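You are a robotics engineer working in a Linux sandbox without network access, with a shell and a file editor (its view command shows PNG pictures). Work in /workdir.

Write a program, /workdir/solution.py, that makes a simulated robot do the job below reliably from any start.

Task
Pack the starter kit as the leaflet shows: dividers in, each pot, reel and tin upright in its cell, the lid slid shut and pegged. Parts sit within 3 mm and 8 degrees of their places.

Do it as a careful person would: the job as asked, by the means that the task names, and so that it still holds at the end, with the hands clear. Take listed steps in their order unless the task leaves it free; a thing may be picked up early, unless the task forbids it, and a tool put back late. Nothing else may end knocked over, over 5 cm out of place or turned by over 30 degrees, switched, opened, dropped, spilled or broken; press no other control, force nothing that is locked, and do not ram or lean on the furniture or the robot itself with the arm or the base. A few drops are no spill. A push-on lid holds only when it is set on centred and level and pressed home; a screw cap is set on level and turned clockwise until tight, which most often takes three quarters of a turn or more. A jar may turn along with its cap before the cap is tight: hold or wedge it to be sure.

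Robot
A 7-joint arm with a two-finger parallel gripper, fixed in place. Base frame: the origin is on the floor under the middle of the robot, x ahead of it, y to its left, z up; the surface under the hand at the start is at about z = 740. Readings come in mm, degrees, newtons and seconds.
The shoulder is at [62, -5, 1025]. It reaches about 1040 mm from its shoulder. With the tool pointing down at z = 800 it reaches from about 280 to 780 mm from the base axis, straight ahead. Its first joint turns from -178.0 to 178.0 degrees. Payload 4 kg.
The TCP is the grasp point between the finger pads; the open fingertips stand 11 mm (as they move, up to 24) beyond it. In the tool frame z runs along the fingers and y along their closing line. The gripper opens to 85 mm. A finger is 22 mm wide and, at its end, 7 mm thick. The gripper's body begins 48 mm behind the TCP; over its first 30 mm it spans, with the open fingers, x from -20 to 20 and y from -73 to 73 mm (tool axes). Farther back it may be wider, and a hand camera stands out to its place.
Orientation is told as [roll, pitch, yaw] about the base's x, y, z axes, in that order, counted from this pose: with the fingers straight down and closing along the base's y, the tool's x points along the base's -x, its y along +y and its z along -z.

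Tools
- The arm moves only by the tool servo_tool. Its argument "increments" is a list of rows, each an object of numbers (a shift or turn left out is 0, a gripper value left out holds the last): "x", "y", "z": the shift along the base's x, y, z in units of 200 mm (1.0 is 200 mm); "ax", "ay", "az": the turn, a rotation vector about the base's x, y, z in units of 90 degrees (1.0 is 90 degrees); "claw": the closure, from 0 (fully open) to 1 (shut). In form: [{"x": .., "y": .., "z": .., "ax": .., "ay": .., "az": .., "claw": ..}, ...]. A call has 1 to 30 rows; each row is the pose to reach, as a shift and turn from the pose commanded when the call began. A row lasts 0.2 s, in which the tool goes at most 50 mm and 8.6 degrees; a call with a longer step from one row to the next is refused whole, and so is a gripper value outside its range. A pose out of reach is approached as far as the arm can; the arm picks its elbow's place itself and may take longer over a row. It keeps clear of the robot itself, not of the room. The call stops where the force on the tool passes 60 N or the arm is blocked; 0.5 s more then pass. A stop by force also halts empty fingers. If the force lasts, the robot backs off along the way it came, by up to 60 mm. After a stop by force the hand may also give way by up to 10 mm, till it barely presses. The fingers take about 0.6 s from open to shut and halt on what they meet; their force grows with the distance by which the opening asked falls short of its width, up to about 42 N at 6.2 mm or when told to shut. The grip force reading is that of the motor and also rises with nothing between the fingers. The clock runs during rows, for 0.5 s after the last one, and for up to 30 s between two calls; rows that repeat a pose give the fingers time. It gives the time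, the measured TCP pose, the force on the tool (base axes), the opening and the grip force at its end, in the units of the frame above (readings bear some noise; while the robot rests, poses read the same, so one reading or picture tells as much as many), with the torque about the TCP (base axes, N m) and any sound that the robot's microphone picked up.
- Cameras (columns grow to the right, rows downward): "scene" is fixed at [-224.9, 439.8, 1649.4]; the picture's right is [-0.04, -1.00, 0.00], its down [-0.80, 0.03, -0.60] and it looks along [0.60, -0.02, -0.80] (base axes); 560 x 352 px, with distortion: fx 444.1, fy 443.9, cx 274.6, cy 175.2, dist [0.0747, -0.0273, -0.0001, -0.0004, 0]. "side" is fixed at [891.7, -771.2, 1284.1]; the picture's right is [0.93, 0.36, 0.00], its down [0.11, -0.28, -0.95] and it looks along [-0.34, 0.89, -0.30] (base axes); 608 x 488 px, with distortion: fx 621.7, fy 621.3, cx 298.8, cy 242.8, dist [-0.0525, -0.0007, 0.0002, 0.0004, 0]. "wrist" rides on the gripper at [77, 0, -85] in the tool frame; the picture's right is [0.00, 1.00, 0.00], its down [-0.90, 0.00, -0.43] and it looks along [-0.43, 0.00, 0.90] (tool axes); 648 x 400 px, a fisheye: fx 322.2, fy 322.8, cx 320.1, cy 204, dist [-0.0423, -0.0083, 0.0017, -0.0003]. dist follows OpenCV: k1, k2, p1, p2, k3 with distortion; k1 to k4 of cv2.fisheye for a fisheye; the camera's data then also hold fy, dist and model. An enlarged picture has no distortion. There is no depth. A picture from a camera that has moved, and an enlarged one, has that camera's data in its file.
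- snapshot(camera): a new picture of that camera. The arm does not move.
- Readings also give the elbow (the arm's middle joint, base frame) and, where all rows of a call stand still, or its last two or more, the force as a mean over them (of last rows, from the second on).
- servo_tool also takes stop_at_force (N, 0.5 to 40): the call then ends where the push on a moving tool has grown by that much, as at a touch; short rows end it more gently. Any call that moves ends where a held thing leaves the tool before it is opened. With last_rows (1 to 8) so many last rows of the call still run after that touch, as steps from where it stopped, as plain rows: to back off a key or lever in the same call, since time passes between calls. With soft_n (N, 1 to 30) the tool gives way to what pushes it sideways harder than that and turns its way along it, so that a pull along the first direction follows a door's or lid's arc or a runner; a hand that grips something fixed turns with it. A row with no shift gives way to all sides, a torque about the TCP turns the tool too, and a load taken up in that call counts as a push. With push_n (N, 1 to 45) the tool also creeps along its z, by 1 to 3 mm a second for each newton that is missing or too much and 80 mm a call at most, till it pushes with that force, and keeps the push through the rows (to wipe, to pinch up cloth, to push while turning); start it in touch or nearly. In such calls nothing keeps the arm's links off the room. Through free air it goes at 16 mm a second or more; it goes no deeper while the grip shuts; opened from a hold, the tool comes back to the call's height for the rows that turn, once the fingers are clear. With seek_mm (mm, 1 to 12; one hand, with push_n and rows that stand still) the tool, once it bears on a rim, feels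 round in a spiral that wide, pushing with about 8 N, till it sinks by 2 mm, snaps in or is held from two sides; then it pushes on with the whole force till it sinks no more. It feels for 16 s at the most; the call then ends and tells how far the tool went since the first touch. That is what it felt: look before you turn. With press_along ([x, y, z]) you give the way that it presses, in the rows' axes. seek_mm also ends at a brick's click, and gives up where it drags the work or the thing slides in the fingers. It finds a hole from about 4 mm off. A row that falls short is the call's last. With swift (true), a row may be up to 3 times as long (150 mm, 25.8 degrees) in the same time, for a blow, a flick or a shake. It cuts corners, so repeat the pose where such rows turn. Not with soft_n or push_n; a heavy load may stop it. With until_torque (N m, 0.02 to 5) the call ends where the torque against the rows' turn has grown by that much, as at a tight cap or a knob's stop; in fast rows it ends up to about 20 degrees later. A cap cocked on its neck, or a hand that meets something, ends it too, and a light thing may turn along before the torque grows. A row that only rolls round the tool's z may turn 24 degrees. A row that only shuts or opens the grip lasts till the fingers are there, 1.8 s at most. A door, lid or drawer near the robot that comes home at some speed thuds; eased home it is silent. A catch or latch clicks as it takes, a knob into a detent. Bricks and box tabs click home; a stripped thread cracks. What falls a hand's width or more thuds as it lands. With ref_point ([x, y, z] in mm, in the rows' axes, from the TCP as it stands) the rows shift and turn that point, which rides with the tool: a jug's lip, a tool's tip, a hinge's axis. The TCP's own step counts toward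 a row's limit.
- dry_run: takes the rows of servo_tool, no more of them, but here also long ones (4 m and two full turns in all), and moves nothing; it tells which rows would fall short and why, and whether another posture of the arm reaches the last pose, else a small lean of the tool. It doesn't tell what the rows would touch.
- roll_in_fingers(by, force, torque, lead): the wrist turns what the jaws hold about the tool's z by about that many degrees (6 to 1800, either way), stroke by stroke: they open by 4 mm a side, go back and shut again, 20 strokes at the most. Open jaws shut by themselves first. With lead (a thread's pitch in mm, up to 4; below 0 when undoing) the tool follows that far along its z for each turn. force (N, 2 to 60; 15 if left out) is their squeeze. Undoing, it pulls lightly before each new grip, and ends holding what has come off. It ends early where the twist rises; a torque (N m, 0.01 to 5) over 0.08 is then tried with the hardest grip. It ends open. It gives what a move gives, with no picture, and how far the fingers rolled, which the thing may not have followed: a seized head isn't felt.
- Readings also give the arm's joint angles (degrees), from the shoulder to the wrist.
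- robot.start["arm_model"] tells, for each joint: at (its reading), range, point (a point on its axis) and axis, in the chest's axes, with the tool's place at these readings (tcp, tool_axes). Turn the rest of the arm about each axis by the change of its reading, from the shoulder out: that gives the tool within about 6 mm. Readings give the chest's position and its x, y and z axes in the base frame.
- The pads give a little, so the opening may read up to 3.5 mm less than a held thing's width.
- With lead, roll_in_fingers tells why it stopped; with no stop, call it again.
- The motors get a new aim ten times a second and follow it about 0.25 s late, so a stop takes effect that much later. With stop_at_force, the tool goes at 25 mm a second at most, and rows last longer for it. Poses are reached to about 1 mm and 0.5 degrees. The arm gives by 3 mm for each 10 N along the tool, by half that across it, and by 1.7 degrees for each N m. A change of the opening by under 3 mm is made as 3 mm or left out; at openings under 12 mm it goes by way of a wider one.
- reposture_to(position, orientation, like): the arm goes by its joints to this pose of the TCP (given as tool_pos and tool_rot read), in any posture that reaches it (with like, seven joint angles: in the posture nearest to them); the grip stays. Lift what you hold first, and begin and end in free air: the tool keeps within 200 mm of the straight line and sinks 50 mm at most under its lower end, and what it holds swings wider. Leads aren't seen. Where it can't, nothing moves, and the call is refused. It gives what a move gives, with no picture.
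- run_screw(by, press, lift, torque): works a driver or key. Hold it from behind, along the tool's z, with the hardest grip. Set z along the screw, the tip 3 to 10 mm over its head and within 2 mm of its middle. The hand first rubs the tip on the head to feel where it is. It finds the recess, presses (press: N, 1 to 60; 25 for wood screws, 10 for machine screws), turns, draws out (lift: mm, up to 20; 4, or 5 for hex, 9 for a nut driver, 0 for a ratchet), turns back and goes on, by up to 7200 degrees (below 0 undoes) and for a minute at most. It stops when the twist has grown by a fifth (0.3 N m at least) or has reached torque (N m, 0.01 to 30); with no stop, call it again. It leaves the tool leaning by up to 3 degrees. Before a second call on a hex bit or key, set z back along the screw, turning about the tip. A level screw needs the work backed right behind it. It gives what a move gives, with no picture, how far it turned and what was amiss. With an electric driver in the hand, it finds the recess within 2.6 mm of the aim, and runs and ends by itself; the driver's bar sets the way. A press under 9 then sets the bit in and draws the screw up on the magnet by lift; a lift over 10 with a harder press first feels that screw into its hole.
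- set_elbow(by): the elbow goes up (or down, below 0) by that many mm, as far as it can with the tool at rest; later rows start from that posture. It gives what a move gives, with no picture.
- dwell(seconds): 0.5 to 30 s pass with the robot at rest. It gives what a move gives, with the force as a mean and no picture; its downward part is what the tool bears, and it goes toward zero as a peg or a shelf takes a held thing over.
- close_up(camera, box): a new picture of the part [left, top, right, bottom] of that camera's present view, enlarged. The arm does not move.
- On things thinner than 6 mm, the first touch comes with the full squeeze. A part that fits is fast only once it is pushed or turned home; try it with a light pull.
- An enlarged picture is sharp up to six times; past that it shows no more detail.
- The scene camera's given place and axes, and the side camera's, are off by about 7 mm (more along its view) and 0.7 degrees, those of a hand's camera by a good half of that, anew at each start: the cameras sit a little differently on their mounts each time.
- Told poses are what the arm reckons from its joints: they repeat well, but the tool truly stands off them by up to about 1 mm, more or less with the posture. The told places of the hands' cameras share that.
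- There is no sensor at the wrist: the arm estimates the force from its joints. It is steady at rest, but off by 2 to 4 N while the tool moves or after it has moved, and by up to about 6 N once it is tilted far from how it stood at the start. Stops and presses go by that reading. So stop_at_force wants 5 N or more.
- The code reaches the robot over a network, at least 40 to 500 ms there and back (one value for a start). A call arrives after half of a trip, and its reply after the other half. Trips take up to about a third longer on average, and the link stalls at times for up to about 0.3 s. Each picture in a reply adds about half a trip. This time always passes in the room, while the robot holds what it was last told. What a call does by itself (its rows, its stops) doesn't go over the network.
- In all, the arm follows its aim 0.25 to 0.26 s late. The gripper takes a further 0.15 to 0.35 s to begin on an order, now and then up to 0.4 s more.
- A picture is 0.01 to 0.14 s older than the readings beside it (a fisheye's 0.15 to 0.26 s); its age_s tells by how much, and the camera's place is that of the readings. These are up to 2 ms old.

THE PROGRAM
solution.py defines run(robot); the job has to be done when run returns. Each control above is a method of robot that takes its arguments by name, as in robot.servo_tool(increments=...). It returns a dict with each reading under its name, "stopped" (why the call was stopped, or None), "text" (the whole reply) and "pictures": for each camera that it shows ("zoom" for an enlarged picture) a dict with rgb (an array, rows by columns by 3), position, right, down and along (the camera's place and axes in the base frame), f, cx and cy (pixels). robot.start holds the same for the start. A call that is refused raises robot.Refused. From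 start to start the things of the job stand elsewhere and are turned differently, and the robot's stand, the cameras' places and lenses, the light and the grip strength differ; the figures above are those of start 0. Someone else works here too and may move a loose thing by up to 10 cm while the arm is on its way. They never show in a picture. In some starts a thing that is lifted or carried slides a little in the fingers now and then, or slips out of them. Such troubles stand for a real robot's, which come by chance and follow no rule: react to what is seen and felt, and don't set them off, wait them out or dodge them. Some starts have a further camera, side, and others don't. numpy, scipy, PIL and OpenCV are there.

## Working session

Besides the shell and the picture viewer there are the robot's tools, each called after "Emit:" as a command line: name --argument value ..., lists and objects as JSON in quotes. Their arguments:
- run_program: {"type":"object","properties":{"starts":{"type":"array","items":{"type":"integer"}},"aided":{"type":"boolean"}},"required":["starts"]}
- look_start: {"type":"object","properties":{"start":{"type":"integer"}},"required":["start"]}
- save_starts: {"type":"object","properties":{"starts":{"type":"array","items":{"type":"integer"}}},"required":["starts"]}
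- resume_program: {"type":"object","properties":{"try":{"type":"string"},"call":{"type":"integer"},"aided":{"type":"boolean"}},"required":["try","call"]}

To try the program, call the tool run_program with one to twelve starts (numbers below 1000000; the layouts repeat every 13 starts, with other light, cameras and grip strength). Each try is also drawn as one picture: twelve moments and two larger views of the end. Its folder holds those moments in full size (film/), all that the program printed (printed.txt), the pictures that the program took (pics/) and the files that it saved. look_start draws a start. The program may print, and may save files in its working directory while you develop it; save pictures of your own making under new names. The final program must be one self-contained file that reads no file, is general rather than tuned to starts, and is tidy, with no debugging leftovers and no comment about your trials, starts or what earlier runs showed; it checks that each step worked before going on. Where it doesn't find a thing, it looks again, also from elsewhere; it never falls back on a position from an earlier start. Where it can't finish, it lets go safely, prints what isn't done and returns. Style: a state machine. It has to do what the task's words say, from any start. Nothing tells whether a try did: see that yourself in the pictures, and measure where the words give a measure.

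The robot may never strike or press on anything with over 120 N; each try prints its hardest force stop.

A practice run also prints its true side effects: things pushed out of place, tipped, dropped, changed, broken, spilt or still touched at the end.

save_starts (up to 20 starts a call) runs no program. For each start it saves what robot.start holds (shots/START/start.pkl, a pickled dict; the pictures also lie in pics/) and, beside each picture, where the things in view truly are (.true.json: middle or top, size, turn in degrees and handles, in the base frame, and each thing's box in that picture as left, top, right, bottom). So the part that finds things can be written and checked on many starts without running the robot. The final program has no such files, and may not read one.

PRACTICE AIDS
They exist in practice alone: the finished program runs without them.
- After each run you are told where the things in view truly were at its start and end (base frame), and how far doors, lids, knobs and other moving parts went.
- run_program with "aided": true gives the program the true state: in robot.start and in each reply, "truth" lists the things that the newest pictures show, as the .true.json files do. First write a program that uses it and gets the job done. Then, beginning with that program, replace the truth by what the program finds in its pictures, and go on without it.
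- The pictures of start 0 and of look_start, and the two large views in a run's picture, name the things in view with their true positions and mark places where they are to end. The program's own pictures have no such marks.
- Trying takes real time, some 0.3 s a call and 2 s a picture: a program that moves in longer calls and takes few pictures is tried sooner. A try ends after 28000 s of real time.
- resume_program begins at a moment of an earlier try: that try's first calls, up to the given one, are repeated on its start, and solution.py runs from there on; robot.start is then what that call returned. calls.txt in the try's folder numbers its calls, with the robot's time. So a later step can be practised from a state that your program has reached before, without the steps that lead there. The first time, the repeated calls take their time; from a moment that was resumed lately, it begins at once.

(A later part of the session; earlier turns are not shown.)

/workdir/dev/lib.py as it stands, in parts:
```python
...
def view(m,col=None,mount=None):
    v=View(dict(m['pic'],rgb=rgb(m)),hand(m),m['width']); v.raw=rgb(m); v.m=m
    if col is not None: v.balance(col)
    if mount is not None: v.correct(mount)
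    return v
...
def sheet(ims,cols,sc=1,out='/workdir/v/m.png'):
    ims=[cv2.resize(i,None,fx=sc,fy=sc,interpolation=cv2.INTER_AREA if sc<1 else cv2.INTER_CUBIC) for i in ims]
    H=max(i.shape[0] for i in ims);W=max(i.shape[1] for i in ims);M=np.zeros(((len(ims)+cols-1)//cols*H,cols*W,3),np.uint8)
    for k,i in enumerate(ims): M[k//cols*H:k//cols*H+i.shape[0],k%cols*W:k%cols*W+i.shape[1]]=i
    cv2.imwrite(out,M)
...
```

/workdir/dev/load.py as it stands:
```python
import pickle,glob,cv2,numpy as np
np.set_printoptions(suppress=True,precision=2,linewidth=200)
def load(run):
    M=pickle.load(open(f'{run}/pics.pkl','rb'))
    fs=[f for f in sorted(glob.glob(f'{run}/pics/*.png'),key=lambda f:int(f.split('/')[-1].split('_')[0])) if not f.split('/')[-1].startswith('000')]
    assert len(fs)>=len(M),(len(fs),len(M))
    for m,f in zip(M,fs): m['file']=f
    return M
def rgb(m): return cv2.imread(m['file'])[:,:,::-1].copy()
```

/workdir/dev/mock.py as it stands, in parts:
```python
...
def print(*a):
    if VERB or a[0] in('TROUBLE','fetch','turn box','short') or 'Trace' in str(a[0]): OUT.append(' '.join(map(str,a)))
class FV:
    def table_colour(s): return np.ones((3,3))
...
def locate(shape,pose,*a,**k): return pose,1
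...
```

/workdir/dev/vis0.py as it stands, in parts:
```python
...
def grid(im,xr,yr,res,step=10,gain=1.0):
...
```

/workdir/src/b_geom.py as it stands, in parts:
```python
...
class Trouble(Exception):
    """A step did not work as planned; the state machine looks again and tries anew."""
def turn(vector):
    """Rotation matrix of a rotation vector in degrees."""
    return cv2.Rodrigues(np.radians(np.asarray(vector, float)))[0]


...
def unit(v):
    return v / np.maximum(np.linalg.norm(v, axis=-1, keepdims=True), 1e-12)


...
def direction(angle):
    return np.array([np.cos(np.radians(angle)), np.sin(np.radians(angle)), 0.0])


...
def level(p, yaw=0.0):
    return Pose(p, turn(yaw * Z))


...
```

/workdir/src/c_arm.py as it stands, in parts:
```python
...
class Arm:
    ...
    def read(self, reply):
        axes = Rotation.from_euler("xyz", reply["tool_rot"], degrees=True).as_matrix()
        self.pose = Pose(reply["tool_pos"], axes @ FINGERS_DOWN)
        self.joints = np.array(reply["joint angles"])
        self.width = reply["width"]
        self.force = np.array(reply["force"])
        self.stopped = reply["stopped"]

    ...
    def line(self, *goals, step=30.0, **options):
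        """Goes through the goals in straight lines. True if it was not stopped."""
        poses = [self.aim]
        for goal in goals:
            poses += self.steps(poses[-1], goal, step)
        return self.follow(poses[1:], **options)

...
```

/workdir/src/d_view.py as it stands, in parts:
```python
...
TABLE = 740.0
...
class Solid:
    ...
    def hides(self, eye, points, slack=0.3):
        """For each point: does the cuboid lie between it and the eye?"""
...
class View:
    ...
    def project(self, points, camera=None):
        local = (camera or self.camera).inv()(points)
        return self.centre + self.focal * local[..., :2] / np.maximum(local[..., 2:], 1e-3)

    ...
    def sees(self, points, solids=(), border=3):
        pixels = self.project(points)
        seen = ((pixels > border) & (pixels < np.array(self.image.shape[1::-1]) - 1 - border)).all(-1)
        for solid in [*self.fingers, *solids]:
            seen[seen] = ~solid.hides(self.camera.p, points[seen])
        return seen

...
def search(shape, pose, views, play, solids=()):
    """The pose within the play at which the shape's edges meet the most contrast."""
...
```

View /workdir/v/m.png

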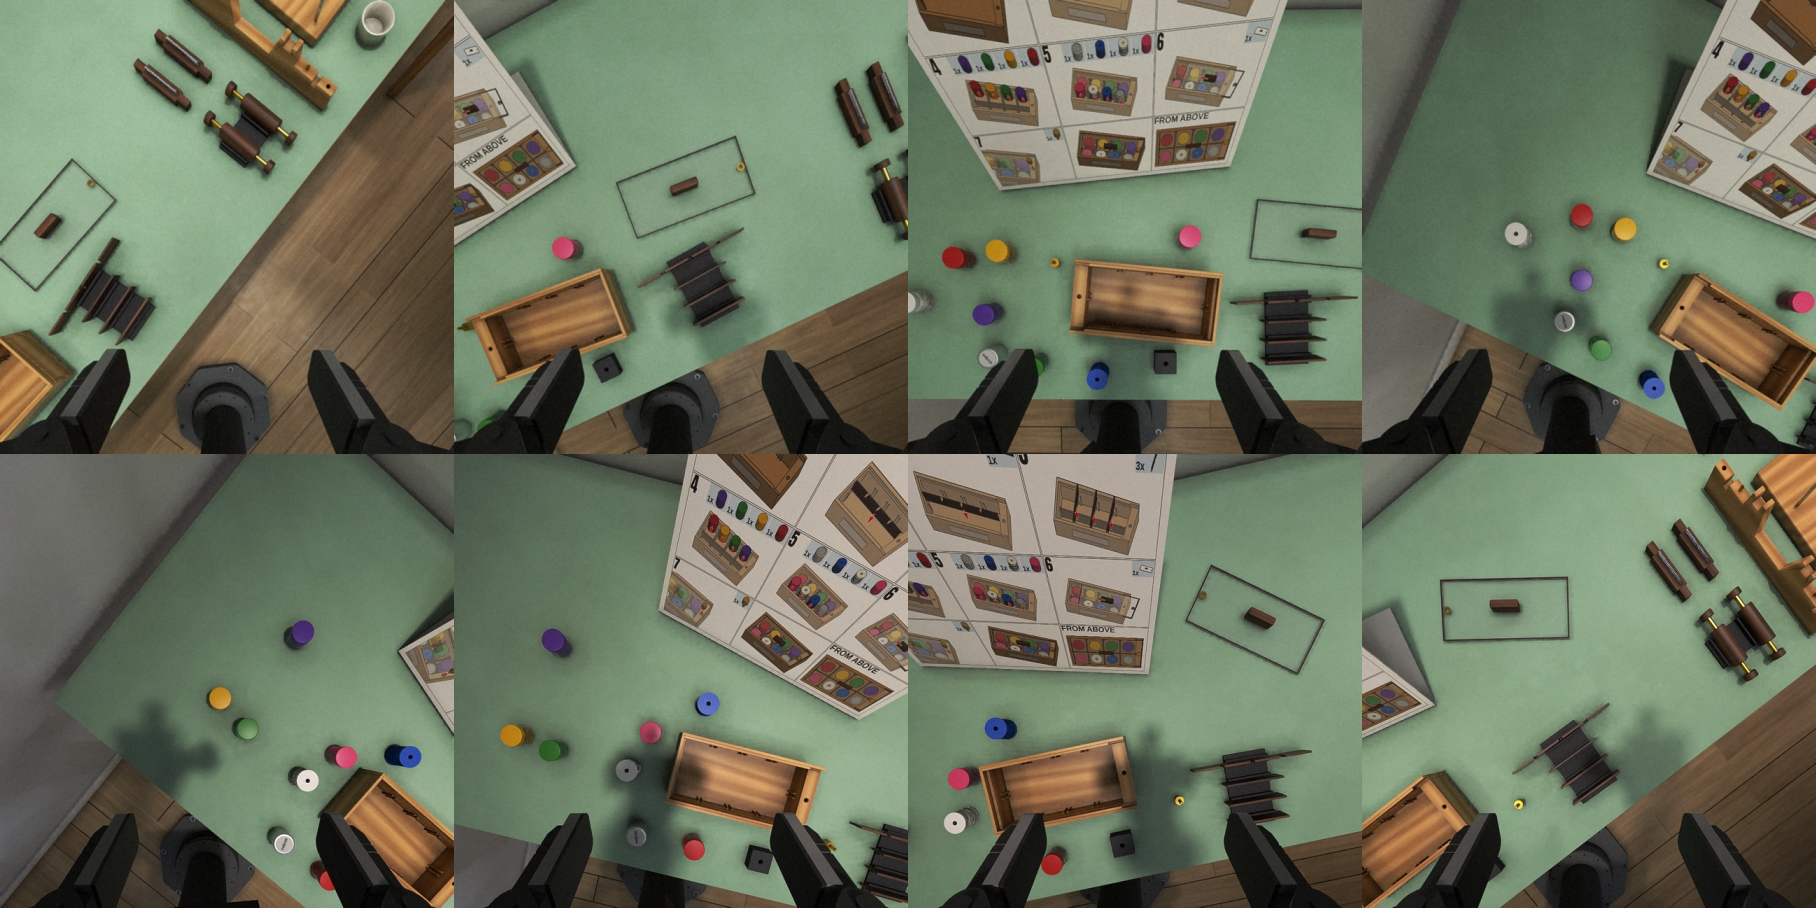

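```bash
cd /workdir && cat >> dev/lib.py <<'EOF'
def survey(r,k=0,cal=True):
    M=load(r); S=[m for m in M if m['tag']=='survey']; col=np.median(np.vstack([view(m).table_colour() for m in S[:4]]),0)
    mount=np.zeros(6)
    if cal:
        import re
        for l in open(r+'/log.txt'):
            g=re.search(r'calib \[([^\]]*)\]',l)
            if g: mount=np.array(g.group(1).split(),float)
    T={}
    for m in S[4*k:4*k+4]:
        for t in m['truth']: T[(t['name'],tuple(t['centre']))]=t
    return [view(m,col,mount) for m in S[4*k:4*k+4]],list(T.values())
EOF
cat > dev/t7.py <<'EOF'
exec(open('/workdir/dev/lib.py').read())
ims=[]
for r in ('runs/013_start6','runs/010_start7','runs/013_start3','runs/010_start5'):
    V,T=survey(r); print(r)
    for v in V:
        v.L=np.log(cv2.GaussianBlur(v.image,(0,0),0.8)+8); v.a=v.L[...,0]-v.L[...,1]; v.b=v.L[...,2]-v.L[...,1]
        v.m=np.median(v.L[...,1][(np.abs(v.a)<.08)&(np.abs(v.b)<.08)])
    for t in T:
        if 'short' in t['name']: continue
        p=np.array([*t['centre'][:2],t['foot_top_z'][1]]); pts=np.array([p+(12 if t['size'][0]==38 else 0 if t['size'][0]!=16 else 6)*direction(a) for a in range(0,360,30)])
        if t['name']=='kit box': pts[:,2]=748
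        if 'locking' in t['name']: pts[:,2]=754
        if 'block' in t['name']: pts[:,0]+=10
        o=[]
        for v in V:
            if v.sees(pts).all():
                x,y=v.project(pts).T.round().astype(int); o.append(np.median(np.c_[v.a[y,x],v.b[y,x],v.L[y,x,1]-v.m],0))
        print('  %-18s'%t['name'],*o)
    v=V[2]; ims.append(np.clip(np.stack([128+v.b*250,128+(v.L[...,1]-v.m)*80,128+v.a*250],-1),0,255).astype(np.uint8))
sheet(ims,4,0.7)
EOF
python dev/t7.py
```

```text
runs/013_start6
  kit box            [ 0.5  -0.32 -0.16] [ 0.48 -0.29 -0.17] [ 0.45 -0.17 -0.04] [ 0.48 -0.27  0.21]
  long divider       [ 0.34 -0.   -1.36] [ 0.38  0.12 -1.11] [ 0.39  0.08 -1.5 ]
  red bead pot       [ 1.59  0.12 -1.4 ] [ 1.31  0.15 -0.81]
  yellow bead pot    [ 0.51 -1.38 -0.04] [ 0.44 -0.8   0.35]
  green bead pot     [-0.27 -0.29  0.2 ]
  purple bead pot    [ 0.6   1.05 -1.05] [ 0.45  0.77 -0.33]
  pink bead pot      [ 1.2   0.59 -0.75] [ 1.08  0.56 -0.5 ] [ 1.25  0.62 -0.46]
  white thread reel  [0.23 0.14 0.42]
  blue thread reel   [-0.2   0.91 -0.75] [-0.09  0.81 -0.18]
  clasp tin          [0.17 0.18 0.  ]
  sliding lid        [ 0.57 -0.08 -0.9 ] [ 0.52 -0.01 -0.75] [ 0.55 -0.05 -0.72]
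  locking peg        [ 0.3  -0.75 -0.88] [ 0.4  -0.54 -0.13] [ 0.28 -0.61  0.31]
  divider rack       [ 0.2   0.2  -1.27] [ 0.17  0.19 -1.09] [ 0.16  0.18 -1.19]
  peg block          [ 0.19  0.21 -1.1 ] [ 0.2   0.22 -0.84]
runs/010_start7
  kit box            [ 0.5  -0.3   0.17] [ 0.46 -0.19  0.25] [ 0.49 -0.21 -0.06] [ 0.55 -0.29 -0.22]
  long divider       [ 0.47 -0.03 -1.72] [ 0.34  0.1  -1.09]
  red bead pot       [ 1.24  0.23 -0.69] [ 1.57  0.16 -1.27]
  yellow bead pot    [ 0.49 -0.88  0.17] [ 0.54 -1.43  0.04]
  green bead pot     [-0.18 -0.27  0.14] [-0.49 -0.63 -0.23]
  purple bead pot    [ 0.6   1.05 -0.86] [ 0.63  1.04 -0.98]
  pink bead pot      [ 1.16  0.58 -0.4 ] [ 1.02  0.46 -0.58] [ 1.3   0.6  -0.84]
  white thread reel  [0.22 0.18 0.61] [ 0.16  0.2  -0.17] [0.23 0.16 0.31]
  blue thread reel   [-0.26  0.97 -0.4 ] [-0.    0.73 -0.09] [-0.22  0.94 -0.68]
  clasp tin          [0.22 0.18 0.42] [ 0.16  0.21 -0.36]
  sliding lid        [ 0.5  -0.06 -0.86] [ 0.52 -0.05 -0.92]
  locking peg        [ 0.32 -0.52  0.19] [ 0.27 -0.59  0.29]
  peg block          [ 0.2   0.22 -0.77] [ 0.19  0.21 -1.22]
  divider rack       [ 0.21  0.22 -0.99] [ 0.18  0.18 -1.1 ] [ 0.22  0.19 -1.18]
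runs/013_start3
  kit box            [ 0.53 -0.27 -0.15] [ 0.47 -0.19 -0.  ] [ 0.47 -0.19  0.22] [ 0.52 -0.28  0.17]
  long divider       [ 0.37 -0.03 -1.65] [ 0.38 -0.   -1.59] [ 0.5  -0.07 -1.5 ]
  red bead pot       [ 1.22  0.17 -0.73]
  yellow bead pot    [ 0.45 -0.79  0.18] [ 0.47 -1.1   0.36]
  green bead pot     [-0.52 -0.68 -0.36] [-0.39 -0.51 -0.28]
  purple bead pot    [ 0.65  1.11 -1.11] [ 0.56  0.92 -0.9 ] [ 0.4   0.66 -0.1 ]
  pink bead pot      [ 1.15  0.53 -1.02] [ 1.04  0.49 -0.28]
  white thread reel  [0.23 0.17 0.51] [0.23 0.18 0.61]
  blue thread reel   [-0.31  0.98 -0.73] [-0.02  0.78 -0.18] [-0.21  0.95 -0.4 ]
  clasp tin          [ 0.2   0.13 -0.58]
  sliding lid        [ 0.5  -0.02 -0.77] [ 0.48  0.02 -0.77]
  locking peg        [ 0.35 -0.57 -0.53] [ 0.26 -0.49  0.39] [ 0.42 -0.6  -0.24]
  divider rack       [ 0.21  0.21 -1.06] [ 0.2   0.19 -1.12] [ 0.2   0.21 -0.99]
  peg block          [ 0.2   0.19 -1.45]
runs/010_start5
  kit box            [ 0.55 -0.26 -0.23] [ 0.52 -0.18 -0.18] [ 0.47 -0.16  0.21] [ 0.54 -0.25  0.09]
  long divider       [ 0.31  0.16 -1.29] [ 0.36  0.07 -1.43] [ 0.34  0.05 -1.12]
  red bead pot       [ 1.49  0.17 -1.19] [ 1.02  0.18 -0.33]
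  yellow bead pot    [ 0.56 -1.37  0.05] [ 0.56 -0.95 -0.16]
  green bead pot     [-0.47 -0.63 -0.25] [-0.24 -0.28 -0.03]
  purple bead pot    [ 0.59  1.03 -0.99] [ 0.51  0.94 -0.48] [ 0.61  1.07 -0.69]
  pink bead pot      [ 1.21  0.53 -0.7 ] [ 0.95  0.46 -0.16]
  white thread reel  [0.23 0.17 0.48] [0.23 0.18 0.6 ]
  blue thread reel   [-0.23  0.92 -0.55] [-0.23  0.94 -0.49]
  clasp tin          [0.22 0.18 0.08] [0.22 0.19 0.41] [0.22 0.18 0.41]
  sliding lid        [ 0.53 -0.03 -0.88] [ 0.52 -0.02 -0.82]
  locking peg        [ 0.46 -0.55 -0.41] [ 0.47 -0.58 -0.04]
  divider rack       [ 0.2   0.22 -1.21] [ 0.18  0.21 -1.09] [ 0.2   0.22 -1.01]
  peg block          [ 0.2   0.18 -1.23]
```

View /workdir/v/m.png

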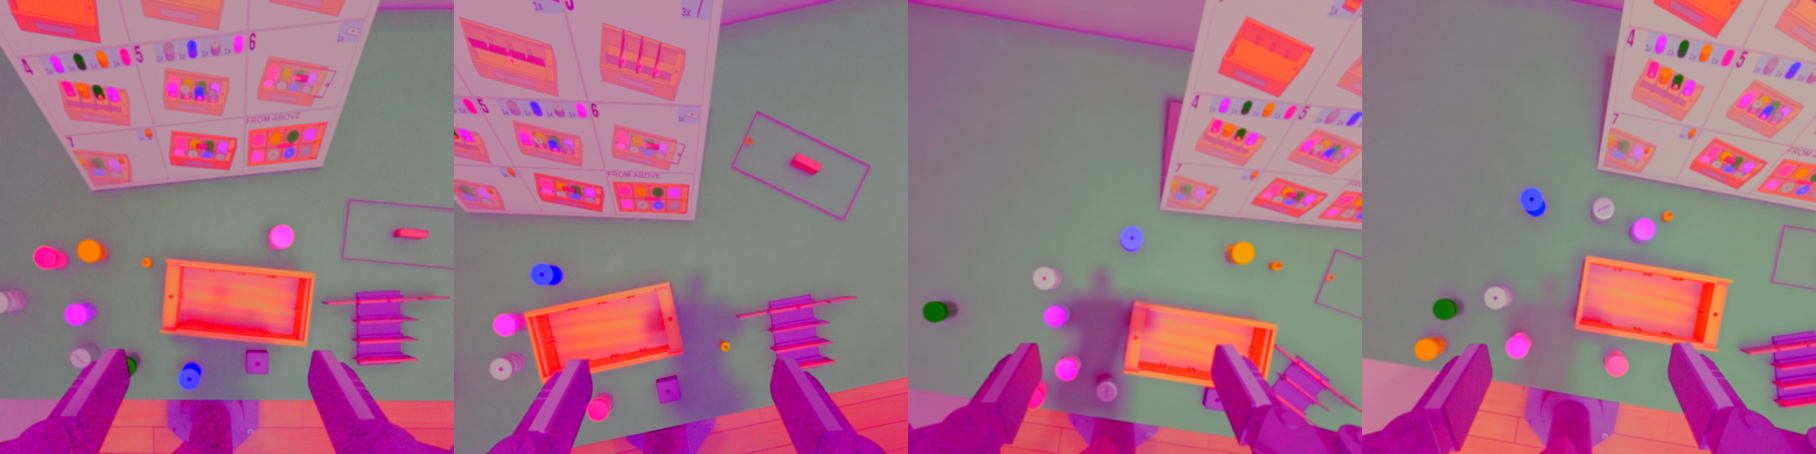

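```bash
cd /workdir && cat > src/g_find.py <<'EOF'


# ---------------------------------------------------------------- finding things

# Colours as the logarithms of red / green and blue / green, counted from grey.
GREY = np.array([0.2, 0.18])
HUES = {"table": (-0.2, -0.18), "wood": (0.3, -0.43), "brass": (0.17, -0.75), "red": (1.15, 0.0),
        "yellow": (0.3, -1.2), "green": (-0.58, -0.66), "purple": (0.36, 0.78), "pink": (0.95, 0.35),
        "blue": (-0.38, 0.72)}


def ramp(value, low, high):
    return np.clip((value - low) / (high - low), 0, 1)


def colour_masks(view):
    """For each named colour a picture of how much each pixel has it, from 0 to 1."""
    logs = np.log(cv2.GaussianBlur(view.image, (0, 0), 0.8) + 6 * np.exp([GREY[0], 0, GREY[1]], dtype=np.float32))
    chroma = (logs[..., ::2] - logs[..., 1:2] - GREY).astype(np.float32)
    masks = {}
    for name, hue in HUES.items():
        size = np.hypot(*hue)
        along, across = chroma @ unit(np.array(hue)), np.abs(chroma @ unit(np.array(hue))[::-1].__mul__([1, -1]))
        low = 0.25 if name == "table" else 0.45
        masks[name] = (ramp(along / size, low, low + 0.2) * ramp(along / size, 2.1, 1.7)
                       * ramp(across - 0.07 * along, 0.11, 0.05))
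    light = logs[..., 1] - np.median(logs[..., 1][masks["table"] >= masks["table"].max() - 0.1])
    grey = ramp(np.linalg.norm(chroma, axis=2), 0.16, 0.09)
    around = cv2.medianBlur((40 * light + 128).clip(0, 255).astype(np.uint8), 15) / 40 - 3.2
    masks["table"] *= ramp(light, -1.5, -1.2)
    masks["white"] = grey * ramp(light, -0.8, -0.4)
    masks["dark"] = ramp(light, -0.5, -0.8) * (1 - masks["table"])
    masks["line"] = ramp(around - light, 0.08, 0.3) * ramp(around, -1.0, -0.6)
    return {name: mask.astype(np.float32) for name, mask in masks.items()}


def patch(x, y, weight=1.0, hole=None):
    """A piece of a template: a rectangle (ranges x and y) that adds its mean, without an inner one."""
    def inside(u, v, x, y):
        return (x[0] <= u) & (u <= x[1]) & (y[0] <= v) & (v <= y[1])
    return weight, lambda u, v: inside(u, v, x, y) & ~(inside(u, v, *hole) if hole else np.False_)


def frame(x, y, width, weight=1.0):
    return patch((-x - width, x + width), (-y - width, y + width), weight, ((-x, x), (-y, y)))


def band(inner, outer, weight=1.0):
    return weight, lambda u, v: (inner <= np.hypot(u, v)) & (np.hypot(u, v) <= outer)


class Chart:
    """Views laid on level planes over a grid round a point, for finding things by their colours."""

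    def __init__(self, views, middle, span=1300.0, cell=2.5):
        self.views, self.cell = views, cell
        self.masks = [colour_masks(view) for view in views]
        steps = np.arange(-span / 2, span / 2, cell)
        self.grid = np.stack(np.meshgrid(middle[0] + steps, middle[1] + steps, [TABLE]), -1)[:, :, 0]
        self.hide([])
        self.inside = np.ones(self.grid.shape[:2], bool)

    def hide(self, solids):
        """Leaves out the pixels in which the fingers or these solids stand before the table."""
        self.clear = []
        for view in self.views:
            height, width = view.image.shape[:2]
            rays = view.rays(np.stack(np.meshgrid(np.arange(2, width, 4), np.arange(2, height, 4)), -1))
            points = view.camera.p + rays * (view.camera.p[2] - TABLE) / np.maximum(-rays[..., 2:], 0.2)
            self.clear.append(cv2.resize(view.sees(points, solids, 0).astype(np.float32), (width, height)))

    def layers(self, colour, height):
        """Per view: the colour's mask on the plane at this height over the table, and where it is seen."""
        for view, masks, clear in zip(self.views, self.masks, self.clear):
            pixels = view.project(self.grid + height * Z).clip(-1e4, 1e4).astype(np.float32)
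            yield (cv2.remap(picture, pixels, None, cv2.INTER_LINEAR) for picture in (masks[colour] * clear, clear))

    def layer(self, colour, height):
        total, count = np.sum([list(pair) for pair in self.layers(colour, height)], 0)
        return total / np.maximum(count, 0.5) * self.inside

    def find(self, layer, template, size, yaws=(0,), count=1, apart=30.0):
        """The best matches of a template of this radius, as (score, pose on the table)."""
        steps = np.arange(-int(size / self.cell), int(size / self.cell) + 1) * self.cell
        offsets = np.stack(np.meshgrid(steps, steps, [0.0]), -1)[:, :, 0]
        scores = []
        for yaw in yaws:
            u, v, _ = np.moveaxis(offsets @ turn(yaw * Z), -1, 0)
            kernel = sum(weight * piece(u, v) / piece(u, v).sum() for weight, piece in template)
            scores.append(cv2.filter2D(layer.astype(np.float32), -1, kernel, borderType=cv2.BORDER_CONSTANT))
        best, which, found = np.max(scores, 0), np.argmax(scores, 0), []
        for _ in range(count):
            index = np.unravel_index(best.argmax(), best.shape)
            found.append((float(best[index]), level(self.grid[index], yaws[which[index]])))
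            best[np.linalg.norm(self.grid - self.grid[index], axis=2) < apart] = -9
        return found


class Table:
    """The table top as far as it was seen: its outline, its bare parts and the walls behind it."""

    def __init__(self, chart, shoulder):
        self.corner, self.cell = chart.grid[0, 0], chart.cell
        bare = np.max([next(pair) for pair in chart.layers("table", 0)], 0) > 0.5
        solid = cv2.morphologyEx(bare.astype(np.uint8), cv2.MORPH_OPEN, np.ones((9, 9), np.uint8))
        _, labels, stats, _ = cv2.connectedComponentsWithStats(solid)
        areas = np.r_[0, stats[1:, cv2.CC_STAT_AREA]]
        if areas.max() * self.cell ** 2 < 300 ** 2:
            raise Trouble("the table was not found")
        hull = cv2.convexHull(cv2.findNonZero((areas[labels] > areas.max() / 8).astype(np.uint8)))
        self.inside = cv2.fillConvexPoly(np.zeros_like(solid), hull, 1) > 0
        self.bare = cv2.morphologyEx(bare.astype(np.uint8), cv2.MORPH_CLOSE, np.ones((4, 4), np.uint8)) > 0
        corners = chart.grid[tuple(cv2.approxPolyDP(hull, 3, True)[:, 0, ::-1].T)]
        normals = unit(np.cross(Z, np.roll(corners, -1, 0) - corners))
        normals *= np.sign(((corners.mean(0) - corners) * normals).sum(1))[:, None]
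        self.walls = [(corner, normal) for corner, normal in zip(corners, normals) if (shoulder - corner) @ normal > 250]
        self.margins = None

    def distance(self, points):
        """To the nearest wall."""
        return np.min([(points - corner) @ normal for corner, normal in self.walls]
                      + [np.full(points.shape[:-1], np.inf)], 0)

    def account_for(self, chart, bodies):
        """What is known to stand on the table doesn't count as clutter, nor does what it hides."""
        known = np.min([body.distance(chart.grid[::4, ::4] + 3 * Z) for body in bodies], 0) < 35
        known = cv2.resize(known.astype(np.uint8), self.bare.shape[::-1]) > 0
        free = (self.bare | known) & self.inside
        self.margins = self.cell * cv2.distanceTransform(free.astype(np.uint8), cv2.DIST_L2, 5)

    def margin(self, points):
        """To the table's edge or the nearest clutter."""
        index = np.rint((points - self.corner)[..., :2] / self.cell).astype(int).clip(0, len(self.margins) - 1)
        return self.margins[index[..., 1], index[..., 0]]


def best_fit(shape, poses, views, play, solids=()):
    """Of several guesses the one that fits the views best, as (pose, share)."""
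    return max((locate(shape, pose, views, play, solids) for pose in poses), key=lambda found: found[1])
EOF
cat > dev/t8.py <<'EOF'
exec(open('/workdir/dev/lib.py').read())
import time
ims=[]
for r in ('runs/013_start6','runs/010_start7','runs/013_start3','runs/010_start5'):
    V,T=survey(r); t0=time.time(); ch=Chart(V,np.array([450,400,740.])); tab=Table(ch,np.array([60,0,1025.])); ch.inside=tab.inside
    lay=ch.layer('table',0); t1=time.time()
    F=ch.find(lay,[patch((-230,230),(-30,-5),1),patch((-205,205),(5,60),-1.6),patch((-250,-225),(0,15),.3),patch((225,250),(0,15),.3)],260,range(0,360,4),2,150)
    print(r,[('%.2f'%s,p.p,p.yaw) for s,p in F],t1-t0,time.time()-t1,[(c[:2],n[:2]) for c,n in tab.walls])
    im=np.stack([ch.layer('dark',10),lay*.6+.2*tab.inside,ch.layer('wood',60)],-1)+ch.layer('white',40)[...,None]*.5
    im=(im.clip(0,1)*255).astype(np.uint8).copy(); P=F[0][1]
    a,b=[tuple(((P((x,0,0))-ch.grid[0,0])[:2]/2.5).astype(int)) for x in (-210,210)]; cv2.line(im,a,b,(0,255,255),1); ims.append(im[::-1])
sheet(ims,4,0.9)
EOF
python dev/t8.py
```

```text
runs/013_start6 [('1.59', array([585., 560., 740.]), -40.00000000000002), ('1.29', array([535.,  35., 740.]), 136.0)] 0.7494416236877441 1.72908616065979 [(array([1092.5, -107.5]), array([-1.  ,  0.01])), (array([1097.5,  275. ]), array([-1.  , -0.05])), (array([1087.5,  470. ]), array([-0.71, -0.71])), (array([612.5, 942.5]), array([-0.33, -0.94])), (array([ 312.5, 1047.5]), array([ 0., -1.])), (array([ 170. , 1047.5]), array([ 0.71, -0.71])), (array([-115. ,  762.5]), array([ 0.96, -0.27])), (array([ 950., -250.]), array([-0.71,  0.71]))]
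runs/010_start7 [('1.59', array([555., 535., 740.]), -59.99999999999999), ('1.29', array([540., -40., 740.]), 136.0)] 0.7356131076812744 1.6200385093688965 [(array([1097.5,  -97.5]), array([-1.,  0.])), (array([1097.5,  380. ]), array([-0.71, -0.71])), (array([ 427.5, 1047.5]), array([ 0., -1.])), (array([ 170. , 1047.5]), array([ 0.71, -0.7 ])), (array([ 945., -250.]), array([-0.71,  0.71]))]
runs/013_start3 [('1.58', array([695. , 397.5, 740. ]), -40.00000000000002), ('1.25', array([ 75., 865., 740.]), 44.0)] 0.7460484504699707 1.5467817783355713 [(array([1097.5, -170. ]), array([-1.,  0.])), (array([1097.5,  377.5]), array([-0.71, -0.71])), (array([ 427.5, 1047.5]), array([ 0., -1.])), (array([ 242.5, 1047.5]), array([ 0.71, -0.7 ])), (array([1017.5, -250. ]), array([-0.71,  0.71]))]
runs/010_start5 [('1.59', array([682.5, 475. , 740. ]), -44.00000000000002), ('1.30', array([482.5,  87.5, 740. ]), 136.0)] 0.6664483547210693 1.555589199066162 [(array([1097.5, -170. ]), array([-1.,  0.])), (array([1097.5,  445. ]), array([-0.71, -0.7 ])), (array([ 540., 1010.]), array([-0.33, -0.94])), (array([ 432.5, 1047.5]), array([ 0., -1.])), (array([ 242.5, 1047.5]), array([ 0.71, -0.7 ])), (array([1020., -250.]), array([-0.72,  0.7 ]))]
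```

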